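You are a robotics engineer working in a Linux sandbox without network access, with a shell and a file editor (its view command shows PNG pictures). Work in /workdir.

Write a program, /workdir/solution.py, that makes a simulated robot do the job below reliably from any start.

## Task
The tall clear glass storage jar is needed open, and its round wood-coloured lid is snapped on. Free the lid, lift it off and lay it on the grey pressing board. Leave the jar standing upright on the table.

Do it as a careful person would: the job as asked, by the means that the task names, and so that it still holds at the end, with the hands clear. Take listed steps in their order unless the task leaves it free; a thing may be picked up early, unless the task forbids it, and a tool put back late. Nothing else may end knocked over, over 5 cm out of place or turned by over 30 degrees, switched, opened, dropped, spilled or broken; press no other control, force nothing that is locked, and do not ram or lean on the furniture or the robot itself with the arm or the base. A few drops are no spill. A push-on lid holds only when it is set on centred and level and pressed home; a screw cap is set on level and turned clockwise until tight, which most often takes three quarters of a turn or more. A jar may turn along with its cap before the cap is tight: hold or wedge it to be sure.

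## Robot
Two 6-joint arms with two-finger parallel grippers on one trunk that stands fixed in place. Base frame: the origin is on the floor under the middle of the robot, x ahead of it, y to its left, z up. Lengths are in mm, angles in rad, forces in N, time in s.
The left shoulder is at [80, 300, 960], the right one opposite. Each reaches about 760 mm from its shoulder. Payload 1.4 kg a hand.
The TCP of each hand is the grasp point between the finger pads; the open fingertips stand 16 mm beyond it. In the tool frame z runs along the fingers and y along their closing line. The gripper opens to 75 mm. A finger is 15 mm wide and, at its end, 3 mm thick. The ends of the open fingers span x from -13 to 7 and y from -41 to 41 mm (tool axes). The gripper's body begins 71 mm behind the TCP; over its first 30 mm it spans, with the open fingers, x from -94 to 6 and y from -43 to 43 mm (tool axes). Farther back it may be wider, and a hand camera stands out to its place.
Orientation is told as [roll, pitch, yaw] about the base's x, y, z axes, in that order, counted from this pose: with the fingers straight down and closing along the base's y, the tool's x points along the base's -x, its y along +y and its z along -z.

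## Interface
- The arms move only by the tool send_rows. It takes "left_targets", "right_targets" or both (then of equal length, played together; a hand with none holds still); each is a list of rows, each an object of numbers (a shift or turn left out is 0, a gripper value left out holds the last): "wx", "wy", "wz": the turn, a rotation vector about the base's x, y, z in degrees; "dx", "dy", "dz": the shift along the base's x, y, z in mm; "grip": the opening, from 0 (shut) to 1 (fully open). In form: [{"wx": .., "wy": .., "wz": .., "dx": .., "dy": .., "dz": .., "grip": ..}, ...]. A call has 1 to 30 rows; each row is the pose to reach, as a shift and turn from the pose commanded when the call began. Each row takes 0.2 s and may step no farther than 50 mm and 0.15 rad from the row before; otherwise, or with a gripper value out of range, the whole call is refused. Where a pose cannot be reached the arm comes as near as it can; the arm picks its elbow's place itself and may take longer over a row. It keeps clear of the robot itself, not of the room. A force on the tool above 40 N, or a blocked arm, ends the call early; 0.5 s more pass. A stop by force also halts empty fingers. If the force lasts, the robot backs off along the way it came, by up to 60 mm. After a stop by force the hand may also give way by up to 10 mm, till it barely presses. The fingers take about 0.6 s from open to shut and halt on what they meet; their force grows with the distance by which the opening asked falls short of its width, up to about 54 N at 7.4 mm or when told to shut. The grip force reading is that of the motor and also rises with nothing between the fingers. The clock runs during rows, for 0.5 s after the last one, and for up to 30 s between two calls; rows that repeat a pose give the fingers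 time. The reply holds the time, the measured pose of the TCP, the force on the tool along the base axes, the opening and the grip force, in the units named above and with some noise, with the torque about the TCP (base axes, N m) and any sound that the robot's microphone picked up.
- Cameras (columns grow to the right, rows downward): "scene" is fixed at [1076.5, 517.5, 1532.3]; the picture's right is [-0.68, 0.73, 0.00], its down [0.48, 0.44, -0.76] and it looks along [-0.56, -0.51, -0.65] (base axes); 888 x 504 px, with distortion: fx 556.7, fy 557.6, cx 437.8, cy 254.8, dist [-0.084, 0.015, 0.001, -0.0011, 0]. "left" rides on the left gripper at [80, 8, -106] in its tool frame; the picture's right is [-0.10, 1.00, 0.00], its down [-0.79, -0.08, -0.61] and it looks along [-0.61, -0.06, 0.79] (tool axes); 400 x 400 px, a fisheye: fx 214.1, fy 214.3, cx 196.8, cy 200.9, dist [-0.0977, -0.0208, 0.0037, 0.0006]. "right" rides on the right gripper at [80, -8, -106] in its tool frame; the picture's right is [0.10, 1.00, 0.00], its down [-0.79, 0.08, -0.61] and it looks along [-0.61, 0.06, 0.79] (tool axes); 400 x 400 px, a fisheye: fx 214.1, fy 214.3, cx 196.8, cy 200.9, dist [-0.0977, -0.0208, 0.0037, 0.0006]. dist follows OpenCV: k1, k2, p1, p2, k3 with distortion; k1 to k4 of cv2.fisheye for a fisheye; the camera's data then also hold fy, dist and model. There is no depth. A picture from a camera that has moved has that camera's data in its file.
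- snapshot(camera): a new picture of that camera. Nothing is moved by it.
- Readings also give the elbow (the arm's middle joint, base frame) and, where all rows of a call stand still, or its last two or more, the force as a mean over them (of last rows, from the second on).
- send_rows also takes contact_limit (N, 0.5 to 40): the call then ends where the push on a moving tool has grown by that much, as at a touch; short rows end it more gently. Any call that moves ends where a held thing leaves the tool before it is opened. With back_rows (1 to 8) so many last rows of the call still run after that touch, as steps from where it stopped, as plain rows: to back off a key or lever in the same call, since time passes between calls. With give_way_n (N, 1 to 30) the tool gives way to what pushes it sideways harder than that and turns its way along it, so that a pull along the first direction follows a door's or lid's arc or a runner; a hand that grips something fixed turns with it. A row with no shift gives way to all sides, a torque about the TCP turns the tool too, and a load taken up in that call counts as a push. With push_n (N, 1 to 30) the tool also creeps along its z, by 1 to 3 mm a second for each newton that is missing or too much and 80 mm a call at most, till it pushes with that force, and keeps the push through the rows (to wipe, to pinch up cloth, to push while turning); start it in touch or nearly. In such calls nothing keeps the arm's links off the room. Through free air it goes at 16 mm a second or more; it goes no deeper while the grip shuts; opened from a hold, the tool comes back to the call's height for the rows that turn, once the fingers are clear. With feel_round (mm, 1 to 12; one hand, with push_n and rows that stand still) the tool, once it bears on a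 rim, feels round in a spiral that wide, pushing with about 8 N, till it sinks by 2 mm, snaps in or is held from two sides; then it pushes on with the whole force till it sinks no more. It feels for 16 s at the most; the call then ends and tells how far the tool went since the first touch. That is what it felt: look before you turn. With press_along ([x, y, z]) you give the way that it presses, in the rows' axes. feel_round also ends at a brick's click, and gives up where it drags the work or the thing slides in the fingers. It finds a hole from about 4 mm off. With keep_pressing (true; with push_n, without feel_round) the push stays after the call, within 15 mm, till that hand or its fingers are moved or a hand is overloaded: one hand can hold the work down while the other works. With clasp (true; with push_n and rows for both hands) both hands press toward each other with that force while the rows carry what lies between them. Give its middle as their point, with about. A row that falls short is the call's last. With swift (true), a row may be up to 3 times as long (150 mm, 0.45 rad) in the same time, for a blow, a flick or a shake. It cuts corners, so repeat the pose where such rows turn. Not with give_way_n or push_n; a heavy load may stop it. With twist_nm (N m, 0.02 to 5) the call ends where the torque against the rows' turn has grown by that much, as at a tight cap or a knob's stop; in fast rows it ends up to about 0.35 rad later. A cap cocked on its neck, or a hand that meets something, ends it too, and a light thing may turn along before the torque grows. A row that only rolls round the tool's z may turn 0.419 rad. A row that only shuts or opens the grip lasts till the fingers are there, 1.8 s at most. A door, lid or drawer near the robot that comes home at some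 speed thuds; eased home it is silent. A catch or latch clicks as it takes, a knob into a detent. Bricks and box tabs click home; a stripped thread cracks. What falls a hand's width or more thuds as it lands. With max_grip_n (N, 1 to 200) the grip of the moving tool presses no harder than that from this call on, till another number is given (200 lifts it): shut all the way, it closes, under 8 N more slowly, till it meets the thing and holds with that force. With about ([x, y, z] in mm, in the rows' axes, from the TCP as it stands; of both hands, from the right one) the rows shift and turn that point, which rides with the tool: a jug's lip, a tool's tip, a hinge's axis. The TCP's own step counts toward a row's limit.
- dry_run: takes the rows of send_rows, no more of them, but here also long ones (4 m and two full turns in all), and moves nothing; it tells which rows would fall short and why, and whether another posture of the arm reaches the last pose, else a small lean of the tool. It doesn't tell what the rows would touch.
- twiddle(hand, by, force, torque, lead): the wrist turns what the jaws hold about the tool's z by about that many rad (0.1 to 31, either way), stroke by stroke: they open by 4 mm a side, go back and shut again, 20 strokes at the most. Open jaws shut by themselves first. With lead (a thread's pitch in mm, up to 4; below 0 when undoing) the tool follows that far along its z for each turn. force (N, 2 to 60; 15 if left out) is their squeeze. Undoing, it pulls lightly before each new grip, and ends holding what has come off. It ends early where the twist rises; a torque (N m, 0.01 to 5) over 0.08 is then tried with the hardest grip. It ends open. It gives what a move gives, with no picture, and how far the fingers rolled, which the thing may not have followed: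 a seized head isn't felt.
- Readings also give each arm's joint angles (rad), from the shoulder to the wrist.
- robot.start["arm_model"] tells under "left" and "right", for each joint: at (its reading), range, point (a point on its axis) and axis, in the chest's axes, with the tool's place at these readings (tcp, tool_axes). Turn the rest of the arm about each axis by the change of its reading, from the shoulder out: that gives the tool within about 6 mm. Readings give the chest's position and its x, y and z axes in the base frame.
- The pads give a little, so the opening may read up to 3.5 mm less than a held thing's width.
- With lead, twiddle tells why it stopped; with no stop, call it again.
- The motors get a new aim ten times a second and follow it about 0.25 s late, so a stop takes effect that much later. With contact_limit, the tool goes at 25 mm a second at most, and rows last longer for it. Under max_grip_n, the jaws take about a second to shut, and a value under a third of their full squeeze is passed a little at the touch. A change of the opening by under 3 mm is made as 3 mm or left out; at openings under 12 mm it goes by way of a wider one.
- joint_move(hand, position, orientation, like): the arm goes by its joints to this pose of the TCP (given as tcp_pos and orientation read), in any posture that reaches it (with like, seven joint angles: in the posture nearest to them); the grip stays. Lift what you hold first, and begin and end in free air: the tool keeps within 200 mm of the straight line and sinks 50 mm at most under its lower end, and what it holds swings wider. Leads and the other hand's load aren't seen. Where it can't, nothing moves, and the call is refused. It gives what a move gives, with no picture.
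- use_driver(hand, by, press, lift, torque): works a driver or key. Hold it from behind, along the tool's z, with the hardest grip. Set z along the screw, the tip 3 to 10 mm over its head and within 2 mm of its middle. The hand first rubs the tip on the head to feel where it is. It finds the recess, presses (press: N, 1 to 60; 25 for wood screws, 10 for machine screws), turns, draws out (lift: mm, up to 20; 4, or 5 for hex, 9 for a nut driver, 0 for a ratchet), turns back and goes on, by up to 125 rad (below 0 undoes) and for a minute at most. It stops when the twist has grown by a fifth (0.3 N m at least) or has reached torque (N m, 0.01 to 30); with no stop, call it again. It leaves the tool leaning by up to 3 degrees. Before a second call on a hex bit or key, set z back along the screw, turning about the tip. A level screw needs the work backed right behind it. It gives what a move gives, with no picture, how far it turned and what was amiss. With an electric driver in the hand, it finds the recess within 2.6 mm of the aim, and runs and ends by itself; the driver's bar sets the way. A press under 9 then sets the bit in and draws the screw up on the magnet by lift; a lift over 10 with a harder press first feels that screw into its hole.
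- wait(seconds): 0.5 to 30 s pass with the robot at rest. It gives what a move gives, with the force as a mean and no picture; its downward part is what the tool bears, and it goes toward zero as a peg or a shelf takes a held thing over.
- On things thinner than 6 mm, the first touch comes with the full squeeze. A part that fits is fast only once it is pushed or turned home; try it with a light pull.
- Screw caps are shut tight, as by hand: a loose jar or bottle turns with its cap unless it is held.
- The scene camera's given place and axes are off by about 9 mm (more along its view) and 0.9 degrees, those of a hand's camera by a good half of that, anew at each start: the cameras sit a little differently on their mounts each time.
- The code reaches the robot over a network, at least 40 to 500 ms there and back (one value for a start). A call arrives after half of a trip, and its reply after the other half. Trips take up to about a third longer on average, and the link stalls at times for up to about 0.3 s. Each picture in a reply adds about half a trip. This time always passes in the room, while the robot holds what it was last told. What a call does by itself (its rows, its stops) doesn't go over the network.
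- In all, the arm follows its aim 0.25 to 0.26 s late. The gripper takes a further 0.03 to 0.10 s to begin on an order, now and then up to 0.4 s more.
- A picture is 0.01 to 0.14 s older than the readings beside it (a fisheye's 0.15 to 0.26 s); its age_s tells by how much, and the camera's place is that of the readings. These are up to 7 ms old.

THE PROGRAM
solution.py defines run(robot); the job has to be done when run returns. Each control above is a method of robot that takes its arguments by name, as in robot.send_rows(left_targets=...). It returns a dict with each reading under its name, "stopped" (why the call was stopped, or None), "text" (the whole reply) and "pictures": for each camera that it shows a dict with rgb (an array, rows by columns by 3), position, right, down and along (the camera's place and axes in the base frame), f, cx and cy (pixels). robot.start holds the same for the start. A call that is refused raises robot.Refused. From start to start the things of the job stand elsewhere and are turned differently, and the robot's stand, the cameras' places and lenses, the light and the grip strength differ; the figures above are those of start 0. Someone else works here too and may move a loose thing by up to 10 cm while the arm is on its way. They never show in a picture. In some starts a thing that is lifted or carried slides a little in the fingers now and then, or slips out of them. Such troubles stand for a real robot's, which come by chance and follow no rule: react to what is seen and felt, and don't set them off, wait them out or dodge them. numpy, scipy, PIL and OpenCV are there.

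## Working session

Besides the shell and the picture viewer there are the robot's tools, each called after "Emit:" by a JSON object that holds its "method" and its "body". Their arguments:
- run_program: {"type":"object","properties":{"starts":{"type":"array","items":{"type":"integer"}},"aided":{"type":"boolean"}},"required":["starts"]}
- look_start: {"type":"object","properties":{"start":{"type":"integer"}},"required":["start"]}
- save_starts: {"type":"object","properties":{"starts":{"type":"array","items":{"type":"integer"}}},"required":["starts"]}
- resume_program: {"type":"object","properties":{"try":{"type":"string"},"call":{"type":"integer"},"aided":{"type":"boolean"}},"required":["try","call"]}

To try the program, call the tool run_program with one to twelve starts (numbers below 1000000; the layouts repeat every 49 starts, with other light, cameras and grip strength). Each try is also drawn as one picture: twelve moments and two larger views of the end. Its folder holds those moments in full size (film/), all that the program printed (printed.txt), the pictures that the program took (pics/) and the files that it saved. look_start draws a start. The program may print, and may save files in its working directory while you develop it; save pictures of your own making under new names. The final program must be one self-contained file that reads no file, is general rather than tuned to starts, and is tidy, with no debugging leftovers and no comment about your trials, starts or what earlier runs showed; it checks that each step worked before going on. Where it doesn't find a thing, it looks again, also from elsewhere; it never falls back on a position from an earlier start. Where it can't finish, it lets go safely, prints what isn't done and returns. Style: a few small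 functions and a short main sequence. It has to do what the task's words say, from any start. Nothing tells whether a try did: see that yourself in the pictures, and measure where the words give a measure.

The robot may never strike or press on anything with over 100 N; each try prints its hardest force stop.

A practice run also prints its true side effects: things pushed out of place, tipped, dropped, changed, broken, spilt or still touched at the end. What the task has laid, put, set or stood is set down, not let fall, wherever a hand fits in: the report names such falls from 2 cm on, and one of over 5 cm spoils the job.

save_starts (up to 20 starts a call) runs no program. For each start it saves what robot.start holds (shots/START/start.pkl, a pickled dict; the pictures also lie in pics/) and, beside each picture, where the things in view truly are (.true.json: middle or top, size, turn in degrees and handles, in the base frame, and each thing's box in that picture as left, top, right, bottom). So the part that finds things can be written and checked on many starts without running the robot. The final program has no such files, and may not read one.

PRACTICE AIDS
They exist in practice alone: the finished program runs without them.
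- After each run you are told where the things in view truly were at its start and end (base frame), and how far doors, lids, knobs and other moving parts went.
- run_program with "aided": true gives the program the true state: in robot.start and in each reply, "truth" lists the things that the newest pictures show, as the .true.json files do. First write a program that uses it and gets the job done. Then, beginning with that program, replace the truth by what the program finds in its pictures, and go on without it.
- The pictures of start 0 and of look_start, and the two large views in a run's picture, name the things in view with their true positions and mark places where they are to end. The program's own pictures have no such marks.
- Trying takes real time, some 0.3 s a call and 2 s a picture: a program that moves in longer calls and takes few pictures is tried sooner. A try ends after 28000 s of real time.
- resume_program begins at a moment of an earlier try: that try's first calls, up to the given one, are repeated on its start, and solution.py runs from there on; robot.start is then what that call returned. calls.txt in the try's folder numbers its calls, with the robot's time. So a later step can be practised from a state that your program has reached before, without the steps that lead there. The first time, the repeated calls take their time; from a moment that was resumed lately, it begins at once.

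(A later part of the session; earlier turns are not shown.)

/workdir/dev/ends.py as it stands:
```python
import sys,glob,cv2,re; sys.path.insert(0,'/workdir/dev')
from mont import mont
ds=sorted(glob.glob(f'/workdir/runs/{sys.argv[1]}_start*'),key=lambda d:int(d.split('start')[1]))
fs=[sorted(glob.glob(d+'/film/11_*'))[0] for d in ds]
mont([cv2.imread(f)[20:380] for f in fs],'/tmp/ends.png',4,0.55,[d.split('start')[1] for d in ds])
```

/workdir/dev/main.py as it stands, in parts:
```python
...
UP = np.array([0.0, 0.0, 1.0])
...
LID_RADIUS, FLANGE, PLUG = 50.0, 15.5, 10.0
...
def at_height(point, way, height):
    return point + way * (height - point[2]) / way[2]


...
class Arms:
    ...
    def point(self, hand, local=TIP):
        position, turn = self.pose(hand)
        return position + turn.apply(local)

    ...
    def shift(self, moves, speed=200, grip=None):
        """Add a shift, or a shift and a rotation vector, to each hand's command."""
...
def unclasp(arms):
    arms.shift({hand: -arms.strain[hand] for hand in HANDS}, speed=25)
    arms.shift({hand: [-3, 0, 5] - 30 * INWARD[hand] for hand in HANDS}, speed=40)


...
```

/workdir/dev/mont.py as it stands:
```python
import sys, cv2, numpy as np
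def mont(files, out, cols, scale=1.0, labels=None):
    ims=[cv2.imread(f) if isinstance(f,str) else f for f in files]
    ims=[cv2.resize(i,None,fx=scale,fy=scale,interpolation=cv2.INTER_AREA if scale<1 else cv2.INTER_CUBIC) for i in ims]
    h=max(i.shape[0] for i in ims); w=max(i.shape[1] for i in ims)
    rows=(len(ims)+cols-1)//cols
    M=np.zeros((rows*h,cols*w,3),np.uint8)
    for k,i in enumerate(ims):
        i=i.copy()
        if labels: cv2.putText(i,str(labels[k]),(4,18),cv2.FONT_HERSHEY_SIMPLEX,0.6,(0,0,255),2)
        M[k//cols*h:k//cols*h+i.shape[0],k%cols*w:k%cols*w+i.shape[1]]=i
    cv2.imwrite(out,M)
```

View /tmp/ends.png

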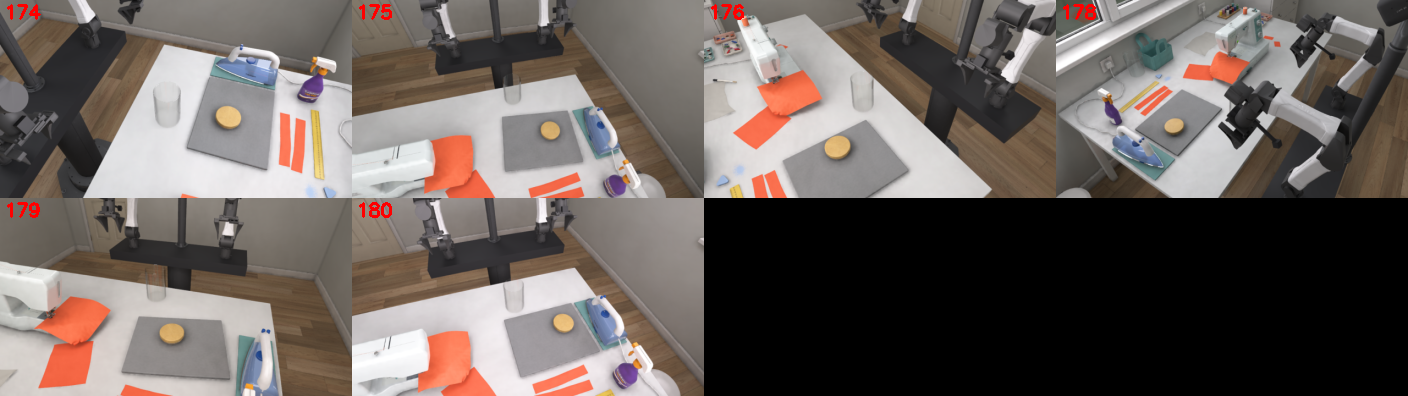

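```bash
cd /workdir && cp dev/main.py dev/main_v6.py && cp dev/main.py solution.py && sed -n '1,32p;84,150p;252,470p' solution.py
```

```text
"""Open the glass jar and lay its lid on the pressing board.

The lid is wider than a gripper. Both hands clasp its side, pull it free and set it back on
the rim so that it overhangs; the left hand then takes it by its faces and lays it down.
Lengths are in mm, angles in degrees.
"""
import re

import cv2
import numpy as np
from scipy.optimize import least_squares
from scipy.spatial import ConvexHull
from scipy.spatial.transform import Rotation

HANDS = ("left", "right")
ROW_KEYS = ("dx", "dy", "dz", "wx", "wy", "wz")
UP = np.array([0.0, 0.0, 1.0])
BOARD_Z, RIM_Z = 761.0, 914.0
HALFWAY_Z = 860.0                                 # a lid seen higher is on the jar
LID_RADIUS, FLANGE, PLUG = 50.0, 15.5, 10.0
TIP = np.array([6.5, 0.0, 15.0])                  # between the fingertips, tool frame
SHOULDER = np.array([60.0, 300.0, 960.0])         # of the left arm
STIFFNESS = np.array([80, 80, 80, 80, 10, 10, 10]) * 1e3    # of the joints, N mm / rad
CLASP_HEADING = {"left": -70, "right": 70}
INWARD = {"left": np.array([0.0, -1.0, 0.0]), "right": np.array([0.0, 1.0, 0.0])}
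CLASP_PITCH, CLASP_DEPTH, SQUEEZE = 35, 39.0, 12.0
OVERHANG, PINCH_DEPTH, PINCH_SWING, PINCH_PITCH, LAY_PITCH = 37.0, 19.0, 25, 12, 30
RIM_PATH = [(0, 8), (0, 13), (0, 18), (0, 18), (OVERHANG + 4, 17)] + 3 * [(OVERHANG, PLUG)]     # (out, up)


class Unfinished(Exception):
    """Tells why the job cannot go on."""
        flange = np.vstack([ring + side * (FLANGE + x[5]) / 2 * UP for side in (-1, 1)])
        shape = project(pic, x[:3] + Rotation.from_rotvec([*x[3:5], 0]).apply(flange))
        return np.r_[outside(edge, shape) + 1.2, x[3:] * ([2000, 2000, 0.5] if level else [15, 15, 100])]

    (u, v), radius = cv2.minEnclosingCircle(outline.astype(np.float32))
    ray = np.array([u - pic["cx"], v - pic["cy"], pic["f"]]) @ [pic["right"], pic["down"], pic["along"]]
    fit = least_squares(misfit, [*(pic["position"] + ray * LID_RADIUS / radius), 0, 0, 0],
                        loss="soft_l1", f_scale=0.7, x_scale=[1, 1, 1, 0.02, 0.02, 1], max_nfev=40)
    return fit.x[:3], Rotation.from_rotvec([*fit.x[3:5], 0]), np.abs(fit.fun).mean() / radius


def find_lid(pic, level=True):
    """The middle and tilt of the lid's flange, or None."""
    r, g, b = balanced(pic).transpose(2, 0, 1)
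    redness = 0.45 if pic["model"] == "fisheye" else 0.6       # the scene camera also sees the wooden floor
    wood = np.minimum(g - b - redness * (r - g), 3 * (r - g) + 0.5 * (g - b)) > np.minimum(0.097 * (r + 0.1), 0.08)
    wood = cv2.morphologyEx(wood.astype(np.uint8), cv2.MORPH_OPEN, np.ones((5, 5)))
    outlines = cv2.findContours(wood, cv2.RETR_EXTERNAL, cv2.CHAIN_APPROX_NONE)[0]
    fits = [fit_lid(pic, o[:, 0].astype(float), level) for o in outlines if cv2.contourArea(o) > 300]
    for middle, tilt, misfit in sorted(fits, key=lambda fit: fit[2]):
        over_table = np.all(np.abs(middle - [600, 50, 860]) < [400, 450, 170])
        if over_table and misfit < 0.05 and tilt.magnitude() < np.radians(20):
            return middle, tilt


def find_board(pic):
    """Points on the grey board and their distances from its edge, or None."""
    cell = 5.0
    grid = np.mgrid[350:1100:cell, -300:600:cell, BOARD_Z:BOARD_Z + 1][..., 0].transpose(1, 2, 0)
    pixels = project(pic, grid.reshape(-1, 3)).astype(np.float32).reshape(*grid.shape[:2], 2)
    top = cv2.remap(balanced(pic), pixels, None, cv2.INTER_LINEAR)
    grey = (np.abs(top.mean(2) - 0.66) < 0.12) & (np.ptp(top, axis=2) < 0.07)
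    grey = cv2.morphologyEx(grey.astype(np.uint8), cv2.MORPH_OPEN, np.ones((11, 11)))
    outlines = cv2.findContours(grey, cv2.RETR_EXTERNAL, cv2.CHAIN_APPROX_SIMPLE)[0]
    for box in map(cv2.minAreaRect, sorted(outlines, key=cv2.contourArea, reverse=True)):
        if 170 < cell * min(box[1]) and cell * max(box[1]) < 450:
            board = cv2.fillConvexPoly(np.zeros_like(grey), cv2.boxPoints(box).round().astype(int), 1)
            return grid[board > 0], cell * cv2.distanceTransform(board, cv2.DIST_L2, 5)[board > 0]


def margin(board, point):
    """How far a point lies inside the board's edge."""
    points, margins = board
    return margins[np.linalg.norm(points - point, axis=1).argmin()]


def at_height(point, way, height):
    return point + way * (height - point[2]) / way[2]


def lid_on_jar(pic):
    """The flange's middle if the picture shows the lid on the jar, else None."""
    found = find_lid(pic)
    if found and found[0][2] > HALFWAY_Z:
        way = UP if pic["model"] == "fisheye" else found[0] - pic["position"]   # from afar the distance is unsure
        return at_height(found[0], way, RIM_Z + FLANGE / 2)


def lid_on_board(pic, board):
    """The flange's middle if the picture shows the lid lying on the board, else None."""
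    found = find_lid(pic)
    if found and found[0][2] < HALFWAY_Z:
        lid = at_height(found[0], found[0] - pic["position"], BOARD_Z + PLUG + FLANGE / 2)
        return lid if margin(board, lid) > LID_RADIUS - PLUG else None


def choose_spot(board, jar):


# ---------------------------------------------------------------- steps

def park(arms, ahead=290, apart=300):
    """Lift both hands and draw them back, clear of the table and of the scene camera's view."""
    arms.shift({hand: max(1030 - arms.pose(hand)[0][2], 0) * UP for hand in HANDS})
    arms.go({hand: tips_at(np.array([ahead, side * apart, 1030]), 0, 70) for hand, side in zip(HANDS, (1, -1))}, grip=1)


def search(arms, find, what):
    """Look for a thing with each camera in turn, and then again with the hands elsewhere."""
    for lookout in ((), (400, 170), (300, 420)):
        if lookout:
            park(arms, *lookout)
        for camera in ("scene", *HANDS):
            found = find(arms.look(camera))
            if found is not None:
                return found
    raise Unfinished(f"no camera shows {what}")


def line_up(arms, lids, pose_for, stations):
    """Steer hands by their cameras through stations (distance, height) before the lid.

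    The first station lies above the lid and also levels the hands. Returns where each
    hand sees the lid, or None if it was lost or was moved.
    """
    for number, station in enumerate(stations):
        for _ in range(4):
            goals = {hand: pose_for(hand, lids[hand], *station) for hand in lids}
            arms.go(goals, speed=100 if number else 200, tries=3 if number else 1)
            seen = {hand: find_lid(arms.look(hand), level=number > 0) for hand in lids}
            if None in seen.values():
                return None
            for hand, (middle, tilt) in seen.items():
                position = arms.pose(hand)[0]
                arms.lean[hand] = tilt.inv() * arms.lean[hand]
                seen[hand] = position + tilt.inv().apply(middle - position)
            change = np.array([seen[hand] - lids[hand] for hand in lids])
            lids = seen
            if number and np.abs(change).max() > 25:
                return None
            if np.all(np.abs(change) < ([8, 8, 3] if number else 15)):
                break
    return lids


def clasp_pose(hand, lid, distance, height):
    angle = CLASP_HEADING[hand]
    return tips_at(lid - (CLASP_DEPTH + distance) * heading(angle) + height * UP, angle, CLASP_PITCH)


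def pinch_pose(hand, lid, distance, height):
    angle = bearing(lid) + PINCH_SWING
    point = lid - (LID_RADIUS + distance) * heading(angle) + (height - PLUG / 2) * UP
    return tips_at(point, angle, PINCH_PITCH + height / 7, 90)


def lay_pose(spot, angle, height):
    return tips_at(spot - (LID_RADIUS - PINCH_DEPTH) * heading(angle) + height * UP, angle, LAY_PITCH, 90)


def squeezing(arms):
    """The changes of command that bring the hands' push on the lid near to SQUEEZE."""
    missing = SQUEEZE + np.mean([arms.reading[hand + "_force"] @ INWARD[hand] for hand in HANDS])
    return {hand: arms.give(hand, 0.9 * missing * (INWARD[hand] - 0.15 * UP)) for hand in HANDS}


def clasp(arms, lids):
    """Close in until both hands bear on the lid's side, then squeeze."""
    for gap in range(14, -20, -3):
        arms.go({hand: clasp_pose(hand, lids[hand] - gap * INWARD[hand], 0, -3) for hand in HANDS}, speed=25)
        if gap > 7:
            arms.strain = {hand: np.zeros(6) for hand in HANDS}
        elif sum(arms.strain[hand][:3] @ INWARD[hand] for hand in HANDS) > 16:
            arms.shift(squeezing(arms), speed=25)
            return True
    return False


def carry(arms, origins, offset):
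    """Move the clasping hands to an offset from their origins. Tells whether they still hold the lid."""
    ways = {hand: origins[hand] + offset - arms.point(hand) for hand in HANDS}
    common = np.mean(list(ways.values()), axis=0)
    spread = (arms.reading["left_ft_torque"][2] - arms.reading["right_ft_torque"][2]) / 2
    tighten = np.clip(15 * spread, 0, 4)            # this torque grows as the rear fingers lose their load
    arms.shift({hand: [*common[:2], ways[hand][2]] + tighten * INWARD[hand] for hand in HANDS}, speed=250)
    skew = (arms.point("left") - origins["left"]) - (arms.point("right") - origins["right"])
    return np.abs(skew).max() < 25 and not arms.reading["stopped"]


def pull(arms, origins):
    """Pull the clasped lid up, evenly and ever harder, until its seal has let go."""
    for _ in range(8):
        moved = np.mean([arms.point(hand) - origins[hand] for hand in HANDS], axis=0)
        if arms.popped or moved[2] > PLUG:
            break
        arms.shift({hand: [*-moved[:2], arms.give(hand, 1.2 * UP)[2]] for hand in HANDS}, speed=25)
    return arms.popped


def unclasp(arms):
    arms.shift({hand: -arms.strain[hand] for hand in HANDS}, speed=25)
    arms.shift({hand: [-3, 0, 5] - 30 * INWARD[hand] for hand in HANDS}, speed=40)


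def lid_has_moved(arms, lids, way, guess):
    """Whether the hands now see the lid shifted that way from where they saw it; the guess if they don't see it."""
    seen = {hand: find_lid(arms.look(hand)) for hand in lids}
    moves = [(seen[hand][0] - lids[hand]) @ way for hand in lids if seen[hand]]
    return np.mean(moves) > OVERHANG / 2 if moves else guess


def free_lid(arms, lid):
    """Pull the lid free and set it on the rim, overhanging. Tells whether it then lies so."""
    lids = line_up(arms, dict.fromkeys(HANDS, lid), clasp_pose, [(47, 85), (22, 0)])
    if not lids:
        return False
    aside = -heading(bearing(lids["left"]) + PINCH_SWING)
    carried = False
    if clasp(arms, lids):
        origins = {hand: arms.point(hand) for hand in HANDS}
        if pull(arms, origins):
            carried = all(carry(arms, origins, out * aside + up * UP) for out, up in RIM_PATH)
        else:
            carry(arms, origins, 0 * UP)
    unclasp(arms)
    return lid_has_moved(arms, lids, aside, carried)


def holding(arms):
    return 15 < arms.reading["left_gripper_width"] < 35


def take_lid(arms, lid):
    """Pinch the overhanging lid by its faces and lift it off. Tells whether it has kept out of the jar's mouth."""
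    lids = line_up(arms, {"left": lid}, pinch_pose, [(45, 90), (25, 0)])
    if not lids:
        return True
    lid = lids["left"]
    arms.go({"left": pinch_pose("left", lid, -PINCH_DEPTH, 0)}, speed=40, tries=2)
    arms.shift({"left": 0 * UP}, grip=0)
    arms.shift({"left": 70 * UP}, speed=70)
    if holding(arms):
        return True
    arms.go({"left": pinch_pose("left", lid, 45, 90)}, grip=1)
    return not lid_has_moved(arms, lids, heading(bearing(lid) + PINCH_SWING), False)


def open_jar(arms):
    """Free the lid and take it off, step by step and again where a step fails. Returns the board as last seen."""
    overhangs = False
    for _ in range(8):
        board = search(arms, find_board, "the board")
        lid = search(arms, lid_on_jar, "the lid on the jar")
        overhangs = take_lid(arms, lid) if overhangs else free_lid(arms, lid)
        if holding(arms):
            return board
        park(arms)
    raise Unfinished("the lid is still on the jar")


def touch_down(arms, local):
    """Lower the left hand until a point that rides with it rests on something."""
    start = arms.point("left", local)[2]
    for step in range(1, 16):
        arms.shift({"left": -7 * UP}, speed=35)
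        if arms.point("left", local)[2] - (start - 7 * step) > 9:
            return True
    return False


def bring_lid(arms, board):
    """Carry the lid from over the jar to just over the board. Returns the board, seen anew if it has moved."""
    jar = arms.point("left", TIP + [0, 0, LID_RADIUS - PINCH_DEPTH + OVERHANG])
    spot, angle = choose_spot(board, jar)
    arms.go({"left": lay_pose(spot, angle, 240)}, speed=120)
    seen = find_board(arms.look("scene"))
    if seen and margin(seen, spot) < margin(board, spot) - 25:
        board = seen
        spot, angle = choose_spot(board, jar)
        arms.go({"left": lay_pose(spot, angle, 240)}, speed=120)
    if not holding(arms):
        raise Unfinished("the lid slipped out of the fingers")
    arms.go({"left": lay_pose(spot, angle, 85)}, speed=120)
    return board


def lay_lid(arms):
    """Rest the lid's far edge on the board, let its near edge down on the lower finger and draw that out."""
    touch_down(arms, TIP + [0, -12, 2 * LID_RADIUS - PINCH_DEPTH])
    arms.shift({"left": 0 * UP}, grip=0.7)
    touch_down(arms, TIP + [0, -29, 0])
    arms.shift({"left": 12 * UP})
    arms.shift({"left": arms.pose("left")[1].apply([0, 0, -63]) * [1, 1, 0]}, speed=40)


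def run(robot):
    arms = Arms(robot)
    try:
        park(arms)
        for hand in HANDS:
            arms.calibrate(hand)
        board = open_jar(arms)
        board = bring_lid(arms, board)
        lay_lid(arms)
        park(arms)
        search(arms, lambda pic: lid_on_board(pic, board), "the lid on the board")
        print("The jar is open and its lid lies on the board.")
    except (Unfinished, robot.Refused) as why:
        print(f"The lid has not been laid on the board: {why}.")
        if holding(arms):
            lay_lid(arms)
        park(arms)
```

```bash
cd /workdir && python3 - <<'E'
s=open('dev/main.py').read()
def rep(a,b):
    global s
    assert s.count(a)==1,a
    s=s.replace(a,b)
rep('''    for step in range(1, 16):
        arms.shift({"left": -7 * UP}, speed=35)
        if arms.point("left", local)[2] - (start - 7 * step) > 9:
            return True
    return False
''','''    for depth in range(7, 300, 7):
        arms.shift({"left": -7 * UP}, speed=35)
        if arms.point("left", local)[2] - (start - depth) > 9:
            break
''')
rep('''LID_RADIUS, FLANGE, PLUG = 50.0, 15.5, 10.0
''','''LID_RADIUS, FLANGE, PLUG = 50.0, 15.5, 10.0       # the lid is a flange on top of a plug, this thick each
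''')
rep('''def unclasp(arms):
''','''def unclasp(arms):
    """Ease the squeeze, then draw both hands away from the lid."""
''')
rep('''def at_height(point, way, height):
''','''def at_height(point, way, height):
    """The point, slid along a way to that height."""
''')
open('dev/main.py','w').write(s)
E
cp dev/main.py solution.py && python3 -m py_compile solution.py && grep -n 'open(\|pickle\|truth\|print' solution.py
```

```text
462:        print("The jar is open and its lid lies on the board.")
464:        print(f"The lid has not been laid on the board: {why}.")
```

Emit:
{"method": "run_program", "body": {"starts": [1003,2718,5051,10007,31416,77777,123456,250001,404040,654321,808081,999331]}}

```text
start 1003: the program ran to its end; ended at 99 s after 74 calls; force stops 0; side effects: none; picture: runs/038_start1003/film.png
truly, at the start (base frame, mm): glass storage jar middle [568.0, -51.0, 832.0], turned 131.0 degrees; pressing board top [816.0, 86.0, 761.0], turned -90.0 degrees; lid middle [568.0, -51.0, 917.0], turned 131.0 degrees
truly, at the end (base frame, mm): glass storage jar middle [568.0, -52.0, 832.0], turned 132.0 degrees; pressing board top [815.0, 86.0, 761.0], turned -90.0 degrees
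truly, parts that move: accessory drawer slides from 0 (shut) to 56 (open) mm: 0 at the start, 0 to 0 on the way, 0 at the end; iron heat dial turns from 0 (shut) to 270 (open) degrees: 0 at the start, 0 to 0 on the way, 0 at the end; spray bottle trigger turns from 0 (shut) to 20 (open) degrees: -0 at the start, -0 to -0 on the way, -0 at the end
The jar is open and its lid lies on the board.

start 2718: the program ran to its end; ended at 108 s after 71 calls; force stops 0; side effects: none; picture: runs/038_start2718/film.png
truly, at the start (base frame, mm): glass storage jar middle [568.0, -51.0, 832.0], turned 131.0 degrees; pressing board top [816.0, 86.0, 761.0], turned -90.0 degrees; lid middle [568.0, -51.0, 917.0], turned 131.0 degrees
truly, at the end (base frame, mm): glass storage jar middle [568.0, -47.0, 832.0], turned 128.0 degrees; pressing board top [816.0, 86.0, 761.0], turned -90.0 degrees
truly, parts that move: accessory drawer slides from 0 (shut) to 56 (open) mm: 0 at the start, 0 to 0 on the way, 0 at the end; iron heat dial turns from 0 (shut) to 270 (open) degrees: 0 at the start, 0 to 0 on the way, 0 at the end; spray bottle trigger turns from 0 (shut) to 20 (open) degrees: -0 at the start, -0 to -0 on the way, -0 at the end
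The jar is open and its lid lies on the board.

start 5051: the program ran to its end; ended at 86 s after 75 calls; force stops 0; side effects: none; picture: runs/038_start5051/film.png
truly, at the start (base frame, mm): glass storage jar middle [392.0, 7.0, 832.0], turned 94.0 degrees; pressing board top [760.0, 160.0, 761.0], turned -90.0 degrees; lid middle [392.0, 7.0, 917.0], turned 94.0 degrees
truly, at the end (base frame, mm): glass storage jar middle [393.0, 8.0, 832.0], turned 95.0 degrees; pressing board top [760.0, 160.0, 761.0], turned -90.0 degrees
truly, parts that move: iron heat dial turns from 0 (shut) to 270 (open) degrees: 0 at the start, 0 to 0 on the way, 0 at the end; spray bottle trigger turns from 0 (shut) to 20 (open) degrees: -0 at the start, -0 to -0 on the way, -0 at the end
The jar is open and its lid lies on the board.

start 10007: the program ran to its end; ended at 90 s after 76 calls; force stops 0; side effects: none; picture: runs/038_start10007/film.png
truly, at the start (base frame, mm): glass storage jar middle [462.0, -39.0, 832.0], turned -63.0 degrees; pressing board top [801.0, 92.0, 761.0], turned -90.0 degrees; lid middle [462.0, -39.0, 917.0], turned -63.0 degrees
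truly, at the end (base frame, mm): glass storage jar middle [462.0, -38.0, 832.0], turned -64.0 degrees; pressing board top [801.0, 92.0, 761.0], turned -90.0 degrees
truly, parts that move: iron heat dial turns from 0 (shut) to 270 (open) degrees: 0 at the start, 0 to 0 on the way, 0 at the end; spray bottle trigger turns from 0 (shut) to 20 (open) degrees: -0 at the start, -0 to -0 on the way, -0 at the end
The jar is open and its lid lies on the board.

start 31416: the program ran to its end; ended at 94 s after 71 calls; force stops 0; side effects: none; picture: runs/038_start31416/film.png
truly, at the start (base frame, mm): glass storage jar middle [424.0, -30.0, 832.0], turned -117.0 degrees; pressing board top [740.0, 100.0, 761.0], turned 100.0 degrees; lid middle [424.0, -30.0, 917.0], turned -117.0 degrees
truly, at the end (base frame, mm): glass storage jar middle [424.0, -30.0, 832.0], turned -118.0 degrees; pressing board top [740.0, 100.0, 761.0], turned 100.0 degrees
truly, parts that move: iron heat dial turns from 0 (shut) to 270 (open) degrees: 0 at the start, 0 to 0 on the way, 0 at the end; spray bottle trigger turns from 0 (shut) to 20 (open) degrees: -0 at the start, -0 to -0 on the way, -0 at the end
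The jar is open and its lid lies on the board.

start 77777: the program ran to its end; ended at 105 s after 80 calls; force stops 0; side effects: none; picture: runs/038_start77777/film.png
truly, at the start (base frame, mm): glass storage jar middle [437.0, -43.0, 832.0], turned -116.0 degrees; pressing board top [688.0, 103.0, 761.0], turned -95.0 degrees; lid middle [437.0, -43.0, 917.0], turned -116.0 degrees
truly, at the end (base frame, mm): glass storage jar middle [437.0, -43.0, 832.0], turned -116.0 degrees; pressing board top [688.0, 103.0, 761.0], turned -95.0 degrees
truly, parts that move: accessory drawer slides from 0 (shut) to 56 (open) mm: 0 at the start, 0 to 0 on the way, 0 at the end; iron heat dial turns from 0 (shut) to 270 (open) degrees: 0 at the start, 0 to 0 on the way, 0 at the end; spray bottle trigger turns from 0 (shut) to 20 (open) degrees: -0 at the start, -0 to -0 on the way, -0 at the end
The jar is open and its lid lies on the board.

start 123456: the program ran to its end; ended at 106 s after 74 calls; force stops 0; side effects: none; picture: runs/038_start123456/film.png
truly, at the start (base frame, mm): glass storage jar middle [421.0, 15.0, 832.0], turned 10.0 degrees; pressing board top [729.0, 142.0, 761.0], turned -85.0 degrees; lid middle [421.0, 15.0, 917.0], turned 10.0 degrees
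truly, at the end (base frame, mm): glass storage jar middle [422.0, 16.0, 832.0], turned 9.0 degrees; pressing board top [729.0, 142.0, 761.0], turned -85.0 degrees
truly, parts that move: iron heat dial turns from 0 (shut) to 270 (open) degrees: 0 at the start, 0 to 0 on the way, 0 at the end; spray bottle trigger turns from 0 (shut) to 20 (open) degrees: -0 at the start, -0 to -0 on the way, -0 at the end
The jar is open and its lid lies on the board.

start 250001: the program ran to its end; ended at 98 s after 75 calls; force stops 0; side effects: none; picture: runs/038_start250001/film.png
truly, at the start (base frame, mm): glass storage jar middle [517.0, 28.0, 832.0], turned -18.0 degrees; pressing board top [792.0, 94.0, 761.0], turned -84.0 degrees; lid middle [517.0, 28.0, 917.0], turned -18.0 degrees
truly, at the end (base frame, mm): glass storage jar middle [520.0, 27.0, 832.0], turned -18.0 degrees; pressing board top [792.0, 94.0, 761.0], turned -84.0 degrees
truly, parts that move: iron heat dial turns from 0 (shut) to 270 (open) degrees: 0 at the start, 0 to 0 on the way, 0 at the end; spray bottle trigger turns from 0 (shut) to 20 (open) degrees: -0 at the start, -0 to -0 on the way, -0 at the end
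The jar is open and its lid lies on the board.

start 404040: the program ran to its end; ended at 94 s after 69 calls; force stops 0; side effects: none; picture: runs/038_start404040/film.png
truly, at the start (base frame, mm): glass storage jar middle [429.0, 137.0, 832.0], turned 23.0 degrees; pressing board top [762.0, 137.0, 761.0], turned 8.0 degrees; lid middle [429.0, 137.0, 917.0], turned 23.0 degrees; accessory drawer middle [736.0, -367.0, 778.0], slid to 0.0 (shut 0.0, open 56.0); upper basket panel middle [814.0, -256.0, 822.0], its own corners [[696.0, -159.0, 789.0], [702.0, -363.0, 833.0], [935.0, -354.0, 839.0], [907.0, -208.0, 762.0]], 89% lying open; speed slider middle [803.0, -444.0, 1004.0], slid to 0.0 (shut 0.0, open 42.0)
truly, at the end (base frame, mm): glass storage jar middle [431.0, 138.0, 832.0], turned 24.0 degrees; pressing board top [762.0, 137.0, 761.0], turned 8.0 degrees
truly, parts that move: accessory drawer slides from 0 (shut) to 56 (open) mm: 0 at the start, 0 to 0 on the way, 0 at the end; speed slider slides from 0 (shut) to 42 (open) mm: 0 at the start, 0 to 0 on the way, 0 at the end; iron heat dial turns from 0 (shut) to 270 (open) degrees: 0 at the start, 0 to 0 on the way, 0 at the end
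The jar is open and its lid lies on the board.

start 654321: the program ran to its end; ended at 111 s after 79 calls; force stops 0; side effects: none; picture: runs/038_start654321/film.png
truly, at the start (base frame, mm): glass storage jar middle [525.0, 58.0, 832.0], turned 126.0 degrees; pressing board top [810.0, 110.0, 761.0], turned -90.0 degrees; lid middle [525.0, 58.0, 917.0], turned 126.0 degrees
truly, at the end (base frame, mm): glass storage jar middle [525.0, 55.0, 832.0], turned 129.0 degrees; pressing board top [810.0, 110.0, 761.0], turned -90.0 degrees
truly, parts that move: iron heat dial turns from 0 (shut) to 270 (open) degrees: 0 at the start, 0 to 0 on the way, 0 at the end; spray bottle trigger turns from 0 (shut) to 20 (open) degrees: -0 at the start, -0 to -0 on the way, -0 at the end
The jar is open and its lid lies on the board.

start 808081: the program ran to its end; ended at 87 s after 79 calls; force stops 0; side effects: none; picture: runs/038_start808081/film.png
truly, at the start (base frame, mm): glass storage jar middle [507.0, 46.0, 832.0], turned 156.0 degrees; pressing board top [760.0, 160.0, 761.0], turned -90.0 degrees; lid middle [507.0, 46.0, 917.0], turned 156.0 degrees
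truly, at the end (base frame, mm): glass storage jar middle [507.0, 46.0, 832.0], turned 156.0 degrees; pressing board top [760.0, 160.0, 761.0], turned -90.0 degrees
truly, parts that move: iron heat dial turns from 0 (shut) to 270 (open) degrees: 0 at the start, 0 to 0 on the way, 0 at the end; spray bottle trigger turns from 0 (shut) to 20 (open) degrees: -0 at the start, -0 to -0 on the way, -0 at the end
The jar is open and its lid lies on the board.

start 999331: the program ran to its end; ended at 81 s after 69 calls; force stops 0; side effects: none; picture: runs/038_start999331/film.png
truly, at the start (base frame, mm): glass storage jar middle [421.0, 15.0, 832.0], turned 10.0 degrees; pressing board top [729.0, 142.0, 761.0], turned -85.0 degrees; lid middle [421.0, 15.0, 917.0], turned 10.0 degrees
truly, at the end (base frame, mm): glass storage jar middle [422.0, 15.0, 832.0], turned 11.0 degrees; pressing board top [729.0, 142.0, 761.0], turned -85.0 degrees
truly, parts that move: iron heat dial turns from 0 (shut) to 270 (open) degrees: 0 at the start, 0 to 0 on the way, 0 at the end; spray bottle trigger turns from 0 (shut) to 20 (open) degrees: -0 at the start, -0 to -0 on the way, -0 at the end
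The jar is open and its lid lies on the board.
```

```bash
cd /workdir && diff dev/main.py solution.py && echo same && python3 dev/ends.py 038 && wc -l solution.py
```

```text
same
467 solution.py
```

```bash
cd /workdir && cat solution.py | head -420
```

```text
"""Open the glass jar and lay its lid on the pressing board.

The lid is wider than a gripper. Both hands clasp its side, pull it free and set it back on
the rim so that it overhangs; the left hand then takes it by its faces and lays it down.
Lengths are in mm, angles in degrees.
"""
import re

import cv2
import numpy as np
from scipy.optimize import least_squares
from scipy.spatial import ConvexHull
from scipy.spatial.transform import Rotation

HANDS = ("left", "right")
ROW_KEYS = ("dx", "dy", "dz", "wx", "wy", "wz")
UP = np.array([0.0, 0.0, 1.0])
BOARD_Z, RIM_Z = 761.0, 914.0
HALFWAY_Z = 860.0                                 # a lid seen higher is on the jar
LID_RADIUS, FLANGE, PLUG = 50.0, 15.5, 10.0       # the lid is a flange on top of a plug, this thick each
TIP = np.array([6.5, 0.0, 15.0])                  # between the fingertips, tool frame
SHOULDER = np.array([60.0, 300.0, 960.0])         # of the left arm
STIFFNESS = np.array([80, 80, 80, 80, 10, 10, 10]) * 1e3    # of the joints, N mm / rad
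CLASP_HEADING = {"left": -70, "right": 70}
INWARD = {"left": np.array([0.0, -1.0, 0.0]), "right": np.array([0.0, 1.0, 0.0])}
CLASP_PITCH, CLASP_DEPTH, SQUEEZE = 35, 39.0, 12.0
OVERHANG, PINCH_DEPTH, PINCH_SWING, PINCH_PITCH, LAY_PITCH = 37.0, 19.0, 25, 12, 30
RIM_PATH = [(0, 8), (0, 13), (0, 18), (0, 18), (OVERHANG + 4, 17)] + 3 * [(OVERHANG, PLUG)]     # (out, up)


class Unfinished(Exception):
    """Tells why the job cannot go on."""


def heading(angle):
    return np.array([np.cos(np.radians(angle)), np.sin(np.radians(angle)), 0.0])


def bearing(point):
    return np.degrees(np.arctan2(point[1] - SHOULDER[1], point[0] - SHOULDER[0]))


def tips_at(point, angle, pitch, roll=0):
    """The pose with the fingertips at a point, heading that way and dipped by pitch."""
    turn = Rotation.from_euler("ZYZ", [angle, 90 + pitch, roll], degrees=True)
    return point - turn.apply(TIP), turn


# ---------------------------------------------------------------- pictures

def project(pic, points):
    """The pixels at which a picture shows points of the base frame."""
    axes = np.array([pic["right"], pic["down"], pic["along"]])
    x, y, z = axes @ (np.atleast_2d(points) - pic["position"]).T
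    k = pic["dist"]
    if pic["model"] == "fisheye":
        r = np.hypot(x, y) + 1e-9
        angle = np.arctan2(r, z)
        scale = angle * np.polyval([*k[::-1], 1], angle ** 2) / r
    else:
        scale = np.polyval([k[4], k[1], k[0], 1], np.minimum((x * x + y * y) / (z * z), 2)) / z
    return np.c_[pic["f"] * x * scale + pic["cx"], pic["fy"] * y * scale + pic["cy"]]


def balanced(pic):
    """The picture's colours, scaled so that the white table top is 1."""
    rgb = cv2.GaussianBlur(pic["rgb"].astype(np.float32), (0, 0), 0.8)
    light = rgb.min(2)
    return rgb / np.median(rgb[light >= np.percentile(light, 80)], axis=0)


def outside(pixels, shape):
    """How far each pixel lies outside the convex hull of a shape."""
    sides = ConvexHull(shape).equations
    return (pixels @ sides[:, :2].T + sides[:, 2]).max(1)


def fit_lid(pic, outline, level):
    """The middle and tilt of a flange with that outline, and the misfit."""
    ring = np.array([LID_RADIUS * heading(angle) for angle in range(0, 360, 9)])
    edge = outline[outside(outline, outline) > -2]

    def misfit(x):
        flange = np.vstack([ring + side * (FLANGE + x[5]) / 2 * UP for side in (-1, 1)])
        shape = project(pic, x[:3] + Rotation.from_rotvec([*x[3:5], 0]).apply(flange))
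        return np.r_[outside(edge, shape) + 1.2, x[3:] * ([2000, 2000, 0.5] if level else [15, 15, 100])]

    (u, v), radius = cv2.minEnclosingCircle(outline.astype(np.float32))
    ray = np.array([u - pic["cx"], v - pic["cy"], pic["f"]]) @ [pic["right"], pic["down"], pic["along"]]
    fit = least_squares(misfit, [*(pic["position"] + ray * LID_RADIUS / radius), 0, 0, 0],
                        loss="soft_l1", f_scale=0.7, x_scale=[1, 1, 1, 0.02, 0.02, 1], max_nfev=40)
    return fit.x[:3], Rotation.from_rotvec([*fit.x[3:5], 0]), np.abs(fit.fun).mean() / radius


def find_lid(pic, level=True):
    """The middle and tilt of the lid's flange, or None."""
    r, g, b = balanced(pic).transpose(2, 0, 1)
    redness = 0.45 if pic["model"] == "fisheye" else 0.6       # the scene camera also sees the wooden floor
    wood = np.minimum(g - b - redness * (r - g), 3 * (r - g) + 0.5 * (g - b)) > np.minimum(0.097 * (r + 0.1), 0.08)
    wood = cv2.morphologyEx(wood.astype(np.uint8), cv2.MORPH_OPEN, np.ones((5, 5)))
    outlines = cv2.findContours(wood, cv2.RETR_EXTERNAL, cv2.CHAIN_APPROX_NONE)[0]
    fits = [fit_lid(pic, o[:, 0].astype(float), level) for o in outlines if cv2.contourArea(o) > 300]
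    for middle, tilt, misfit in sorted(fits, key=lambda fit: fit[2]):
        over_table = np.all(np.abs(middle - [600, 50, 860]) < [400, 450, 170])
        if over_table and misfit < 0.05 and tilt.magnitude() < np.radians(20):
            return middle, tilt


def find_board(pic):
    """Points on the grey board and their distances from its edge, or None."""
    cell = 5.0
    grid = np.mgrid[350:1100:cell, -300:600:cell, BOARD_Z:BOARD_Z + 1][..., 0].transpose(1, 2, 0)
    pixels = project(pic, grid.reshape(-1, 3)).astype(np.float32).reshape(*grid.shape[:2], 2)
    top = cv2.remap(balanced(pic), pixels, None, cv2.INTER_LINEAR)
    grey = (np.abs(top.mean(2) - 0.66) < 0.12) & (np.ptp(top, axis=2) < 0.07)
    grey = cv2.morphologyEx(grey.astype(np.uint8), cv2.MORPH_OPEN, np.ones((11, 11)))
    outlines = cv2.findContours(grey, cv2.RETR_EXTERNAL, cv2.CHAIN_APPROX_SIMPLE)[0]
    for box in map(cv2.minAreaRect, sorted(outlines, key=cv2.contourArea, reverse=True)):
        if 170 < cell * min(box[1]) and cell * max(box[1]) < 450:
            board = cv2.fillConvexPoly(np.zeros_like(grey), cv2.boxPoints(box).round().astype(int), 1)
            return grid[board > 0], cell * cv2.distanceTransform(board, cv2.DIST_L2, 5)[board > 0]


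def margin(board, point):
    """How far a point lies inside the board's edge."""
    points, margins = board
    return margins[np.linalg.norm(points - point, axis=1).argmin()]


def at_height(point, way, height):
    """The point, slid along a way to that height."""
    return point + way * (height - point[2]) / way[2]


def lid_on_jar(pic):
    """The flange's middle if the picture shows the lid on the jar, else None."""
    found = find_lid(pic)
    if found and found[0][2] > HALFWAY_Z:
        way = UP if pic["model"] == "fisheye" else found[0] - pic["position"]   # from afar the distance is unsure
        return at_height(found[0], way, RIM_Z + FLANGE / 2)


def lid_on_board(pic, board):
    """The flange's middle if the picture shows the lid lying on the board, else None."""
    found = find_lid(pic)
    if found and found[0][2] < HALFWAY_Z:
        lid = at_height(found[0], found[0] - pic["position"], BOARD_Z + PLUG + FLANGE / 2)
        return lid if margin(board, lid) > LID_RADIUS - PLUG else None


def choose_spot(board, jar):
    """A spot well inside the board, and a heading that keeps the hand off the jar."""
    points, margins = board
    options = []
    for swing in (0, -10, -20, -30):
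        angles = bearing(points.T) + swing
        back = -np.array([heading(angle) for angle in angles])
        to_jar = (jar - points) * [1, 1, 0]
        clearance = np.linalg.norm(to_jar - np.clip((to_jar * back).sum(1), 0, 320)[:, None] * back, axis=1)
        reach = np.linalg.norm(points - SHOULDER, axis=1)
        score = np.minimum(margins, 125) + 1.5 * np.minimum(clearance, 195) - 0.2 * np.maximum(reach, 620) + 0.3 * swing
        options.append((score.max(), points[score.argmax()], angles[score.argmax()]))
    return max(options, key=lambda option: option[0])[1:]


def find_fingertip(grey, pixel):
    """The end of the dark finger that rises toward that pixel."""
    u, v = pixel.round().astype(int) - 22
    window = grey[v:v + 52, u:u + 45]
    dark = window < (np.percentile(window[-10:], 10) + np.median(window[:10])) / 2
    labels = cv2.connectedComponents(dark.astype(np.uint8))[1]
    rows, columns = np.nonzero(labels == np.bincount(labels[-1][dark[-1]], minlength=1).argmax())
    return u + columns[rows <= rows.min() + 1].mean(), v + rows.min()


# ---------------------------------------------------------------- the robot

class Arms:
    """Moves by the readings and looks with corrected hand cameras."""

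    def __init__(self, robot):
        self.robot, self.reading, self.popped = robot, robot.start, False
        self.lean = {hand: Rotation.identity() for hand in HANDS}   # from the read to the true attitude
        self.mount = {hand: np.zeros(3) for hand in HANDS}          # camera's offset, tool frame
        self.strain = {hand: np.zeros(6) for hand in HANDS}         # commanded but not made

    def pose(self, hand):
        turn = Rotation.from_euler("xyz", self.reading[hand + "_orientation"]) * Rotation.from_euler("y", np.pi)
        return np.array(self.reading[hand + "_tcp_pos"], float), self.lean[hand] * turn

    def point(self, hand, local=TIP):
        position, turn = self.pose(hand)
        return position + turn.apply(local)

    def way(self, hand, position, turn):
        """The shift and the rotation vector from a hand's pose to another."""
        here, attitude = self.pose(hand)
        return np.r_[position - here, (turn * attitude.inv()).as_rotvec(degrees=True)]

    def shift(self, moves, speed=200, grip=None):
        """Add a shift, or a shift and a rotation vector, to each hand's command."""
        moves = {hand: np.r_[move, 0, 0, 0][:6] for hand, move in moves.items()}
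        count = max(max(np.linalg.norm(m[:3]) * 5 / speed, np.linalg.norm(m[3:]) / 7) for m in moves.values())
        shares = [*np.linspace(0, 1, min(int(count), 28) + 2)[1:], 1]
        extra = {} if grip is None else {"grip": grip}
        before = {hand: self.pose(hand) for hand in moves}
        self.reading = self.robot.send_rows(**{
            hand + "_targets": [dict(zip(ROW_KEYS, (move * share).tolist()), **extra) for share in shares]
            for hand, move in moves.items()})
        for sound in re.findall(r"\b(pop|snap)\b", self.reading["text"]):
            self.popped = sound == "pop"
        for hand, move in moves.items():
            self.strain[hand] += move + self.way(hand, *before[hand])
            self.strain[hand] *= not self.reading["stopped"]

    def go(self, goals, speed=200, tries=1, grip=None):
        """Move to poses, again while the soft joints leave a hand short of its own."""
        for attempt in range(tries):
            moves = {hand: self.way(hand, *goal) for hand, goal in goals.items()}
            if attempt and max(np.linalg.norm(m[:3]) for m in moves.values()) < 2:
                break
            self.shift(moves, speed, grip)

    def give(self, hand, force):
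        """The change of command that bends a hand's soft joints until its fingertips push with a force."""
        model = self.robot.start["arm_model"][hand]
        turn, origin, axes, points = Rotation.identity(), np.array(self.reading["chest position"]), [], []
        angles = np.subtract(self.reading[hand + "_joint angles"], model["at"])
        for angle, point, axis in zip(angles, model["point"], model["axis"]):
            axes.append(turn.apply(axis))
            points.append(origin + turn.apply(point))
            turn = turn * Rotation.from_rotvec(np.multiply(axis, angle))
            origin = points[-1] - turn.apply(point)
        bend = np.cross(axes, self.point(hand) - points) @ force / STIFFNESS
        return np.r_[bend @ np.cross(axes, self.pose(hand)[0] - points), np.degrees(bend @ axes)]

    def look(self, camera):
        pic = dict(self.robot.snapshot(camera=camera)["pictures"][camera])
        if camera in HANDS:
            position, turn = self.pose(camera)
            pic.update({axis: self.lean[camera].apply(pic[axis]) for axis in ("right", "down", "along")})
            boom = self.lean[camera].apply(pic["position"] - position)
            pic["position"] = position + boom + turn.apply(self.mount[camera])
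        return pic

    def calibrate(self, hand):
        """Find where a hand's camera sits, from its view of the open fingertips."""
        pic, turn = self.look(hand), self.pose(hand)[1]
        grey = np.maximum(balanced(pic), balanced(self.robot.start["pictures"][hand])).max(2)
        tips = np.array([self.point(hand, TIP + [0, side * 39.5, 0]) for side in (-1, 1)])
        seen = [find_fingertip(grey, pixel) for pixel in project(pic, tips)]
        self.mount[hand] += least_squares(lambda x: (project(pic, tips - turn.apply(x)) - seen).ravel(), np.zeros(3)).x


# ---------------------------------------------------------------- steps

def park(arms, ahead=290, apart=300):
    """Lift both hands and draw them back, clear of the table and of the scene camera's view."""
    arms.shift({hand: max(1030 - arms.pose(hand)[0][2], 0) * UP for hand in HANDS})
    arms.go({hand: tips_at(np.array([ahead, side * apart, 1030]), 0, 70) for hand, side in zip(HANDS, (1, -1))}, grip=1)


def search(arms, find, what):
    """Look for a thing with each camera in turn, and then again with the hands elsewhere."""
    for lookout in ((), (400, 170), (300, 420)):
        if lookout:
            park(arms, *lookout)
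        for camera in ("scene", *HANDS):
            found = find(arms.look(camera))
            if found is not None:
                return found
    raise Unfinished(f"no camera shows {what}")


def line_up(arms, lids, pose_for, stations):
    """Steer hands by their cameras through stations (distance, height) before the lid.

    The first station lies above the lid and also levels the hands. Returns where each
    hand sees the lid, or None if it was lost or was moved.
    """
    for number, station in enumerate(stations):
        for _ in range(4):
            goals = {hand: pose_for(hand, lids[hand], *station) for hand in lids}
            arms.go(goals, speed=100 if number else 200, tries=3 if number else 1)
            seen = {hand: find_lid(arms.look(hand), level=number > 0) for hand in lids}
            if None in seen.values():
                return None
            for hand, (middle, tilt) in seen.items():
                position = arms.pose(hand)[0]
                arms.lean[hand] = tilt.inv() * arms.lean[hand]
                seen[hand] = position + tilt.inv().apply(middle - position)
            change = np.array([seen[hand] - lids[hand] for hand in lids])
            lids = seen
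            if number and np.abs(change).max() > 25:
                return None
            if np.all(np.abs(change) < ([8, 8, 3] if number else 15)):
                break
    return lids


def clasp_pose(hand, lid, distance, height):
    angle = CLASP_HEADING[hand]
    return tips_at(lid - (CLASP_DEPTH + distance) * heading(angle) + height * UP, angle, CLASP_PITCH)


def pinch_pose(hand, lid, distance, height):
    angle = bearing(lid) + PINCH_SWING
    point = lid - (LID_RADIUS + distance) * heading(angle) + (height - PLUG / 2) * UP
    return tips_at(point, angle, PINCH_PITCH + height / 7, 90)


def lay_pose(spot, angle, height):
    return tips_at(spot - (LID_RADIUS - PINCH_DEPTH) * heading(angle) + height * UP, angle, LAY_PITCH, 90)


def squeezing(arms):
    """The changes of command that bring the hands' push on the lid near to SQUEEZE."""
    missing = SQUEEZE + np.mean([arms.reading[hand + "_force"] @ INWARD[hand] for hand in HANDS])
    return {hand: arms.give(hand, 0.9 * missing * (INWARD[hand] - 0.15 * UP)) for hand in HANDS}


def clasp(arms, lids):
    """Close in until both hands bear on the lid's side, then squeeze."""
    for gap in range(14, -20, -3):
        arms.go({hand: clasp_pose(hand, lids[hand] - gap * INWARD[hand], 0, -3) for hand in HANDS}, speed=25)
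        if gap > 7:
            arms.strain = {hand: np.zeros(6) for hand in HANDS}
        elif sum(arms.strain[hand][:3] @ INWARD[hand] for hand in HANDS) > 16:
            arms.shift(squeezing(arms), speed=25)
            return True
    return False


def carry(arms, origins, offset):
    """Move the clasping hands to an offset from their origins. Tells whether they still hold the lid."""
    ways = {hand: origins[hand] + offset - arms.point(hand) for hand in HANDS}
    common = np.mean(list(ways.values()), axis=0)
    spread = (arms.reading["left_ft_torque"][2] - arms.reading["right_ft_torque"][2]) / 2
    tighten = np.clip(15 * spread, 0, 4)            # this torque grows as the rear fingers lose their load
    arms.shift({hand: [*common[:2], ways[hand][2]] + tighten * INWARD[hand] for hand in HANDS}, speed=250)
    skew = (arms.point("left") - origins["left"]) - (arms.point("right") - origins["right"])
    return np.abs(skew).max() < 25 and not arms.reading["stopped"]


def pull(arms, origins):
    """Pull the clasped lid up, evenly and ever harder, until its seal has let go."""
    for _ in range(8):
        moved = np.mean([arms.point(hand) - origins[hand] for hand in HANDS], axis=0)
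        if arms.popped or moved[2] > PLUG:
            break
        arms.shift({hand: [*-moved[:2], arms.give(hand, 1.2 * UP)[2]] for hand in HANDS}, speed=25)
    return arms.popped


def unclasp(arms):
    """Ease the squeeze, then draw both hands away from the lid."""
    arms.shift({hand: -arms.strain[hand] for hand in HANDS}, speed=25)
    arms.shift({hand: [-3, 0, 5] - 30 * INWARD[hand] for hand in HANDS}, speed=40)


def lid_has_moved(arms, lids, way, guess):
    """Whether the hands now see the lid shifted that way from where they saw it; the guess if they don't see it."""
    seen = {hand: find_lid(arms.look(hand)) for hand in lids}
    moves = [(seen[hand][0] - lids[hand]) @ way for hand in lids if seen[hand]]
    return np.mean(moves) > OVERHANG / 2 if moves else guess


def free_lid(arms, lid):
    """Pull the lid free and set it on the rim, overhanging. Tells whether it then lies so."""
    lids = line_up(arms, dict.fromkeys(HANDS, lid), clasp_pose, [(47, 85), (22, 0)])
    if not lids:
        return False
    aside = -heading(bearing(lids["left"]) + PINCH_SWING)
    carried = False
    if clasp(arms, lids):
        origins = {hand: arms.point(hand) for hand in HANDS}
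        if pull(arms, origins):
            carried = all(carry(arms, origins, out * aside + up * UP) for out, up in RIM_PATH)
        else:
            carry(arms, origins, 0 * UP)
    unclasp(arms)
    return lid_has_moved(arms, lids, aside, carried)


def holding(arms):
    return 15 < arms.reading["left_gripper_width"] < 35


def take_lid(arms, lid):
    """Pinch the overhanging lid by its faces and lift it off. Tells whether it has kept out of the jar's mouth."""
    lids = line_up(arms, {"left": lid}, pinch_pose, [(45, 90), (25, 0)])
    if not lids:
        return True
    lid = lids["left"]
    arms.go({"left": pinch_pose("left", lid, -PINCH_DEPTH, 0)}, speed=40, tries=2)
    arms.shift({"left": 0 * UP}, grip=0)
    arms.shift({"left": 70 * UP}, speed=70)
    if holding(arms):
        return True
    arms.go({"left": pinch_pose("left", lid, 45, 90)}, grip=1)
    return not lid_has_moved(arms, lids, heading(bearing(lid) + PINCH_SWING), False)


def open_jar(arms):
    """Free the lid and take it off, step by step and again where a step fails. Returns the board as last seen."""
    overhangs = False
    for _ in range(8):
        board = search(arms, find_board, "the board")
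        lid = search(arms, lid_on_jar, "the lid on the jar")
        overhangs = take_lid(arms, lid) if overhangs else free_lid(arms, lid)
        if holding(arms):
            return board
        park(arms)
    raise Unfinished("the lid is still on the jar")


def touch_down(arms, local):
    """Lower the left hand until a point that rides with it rests on something."""
    start = arms.point("left", local)[2]
    for depth in range(7, 300, 7):
```

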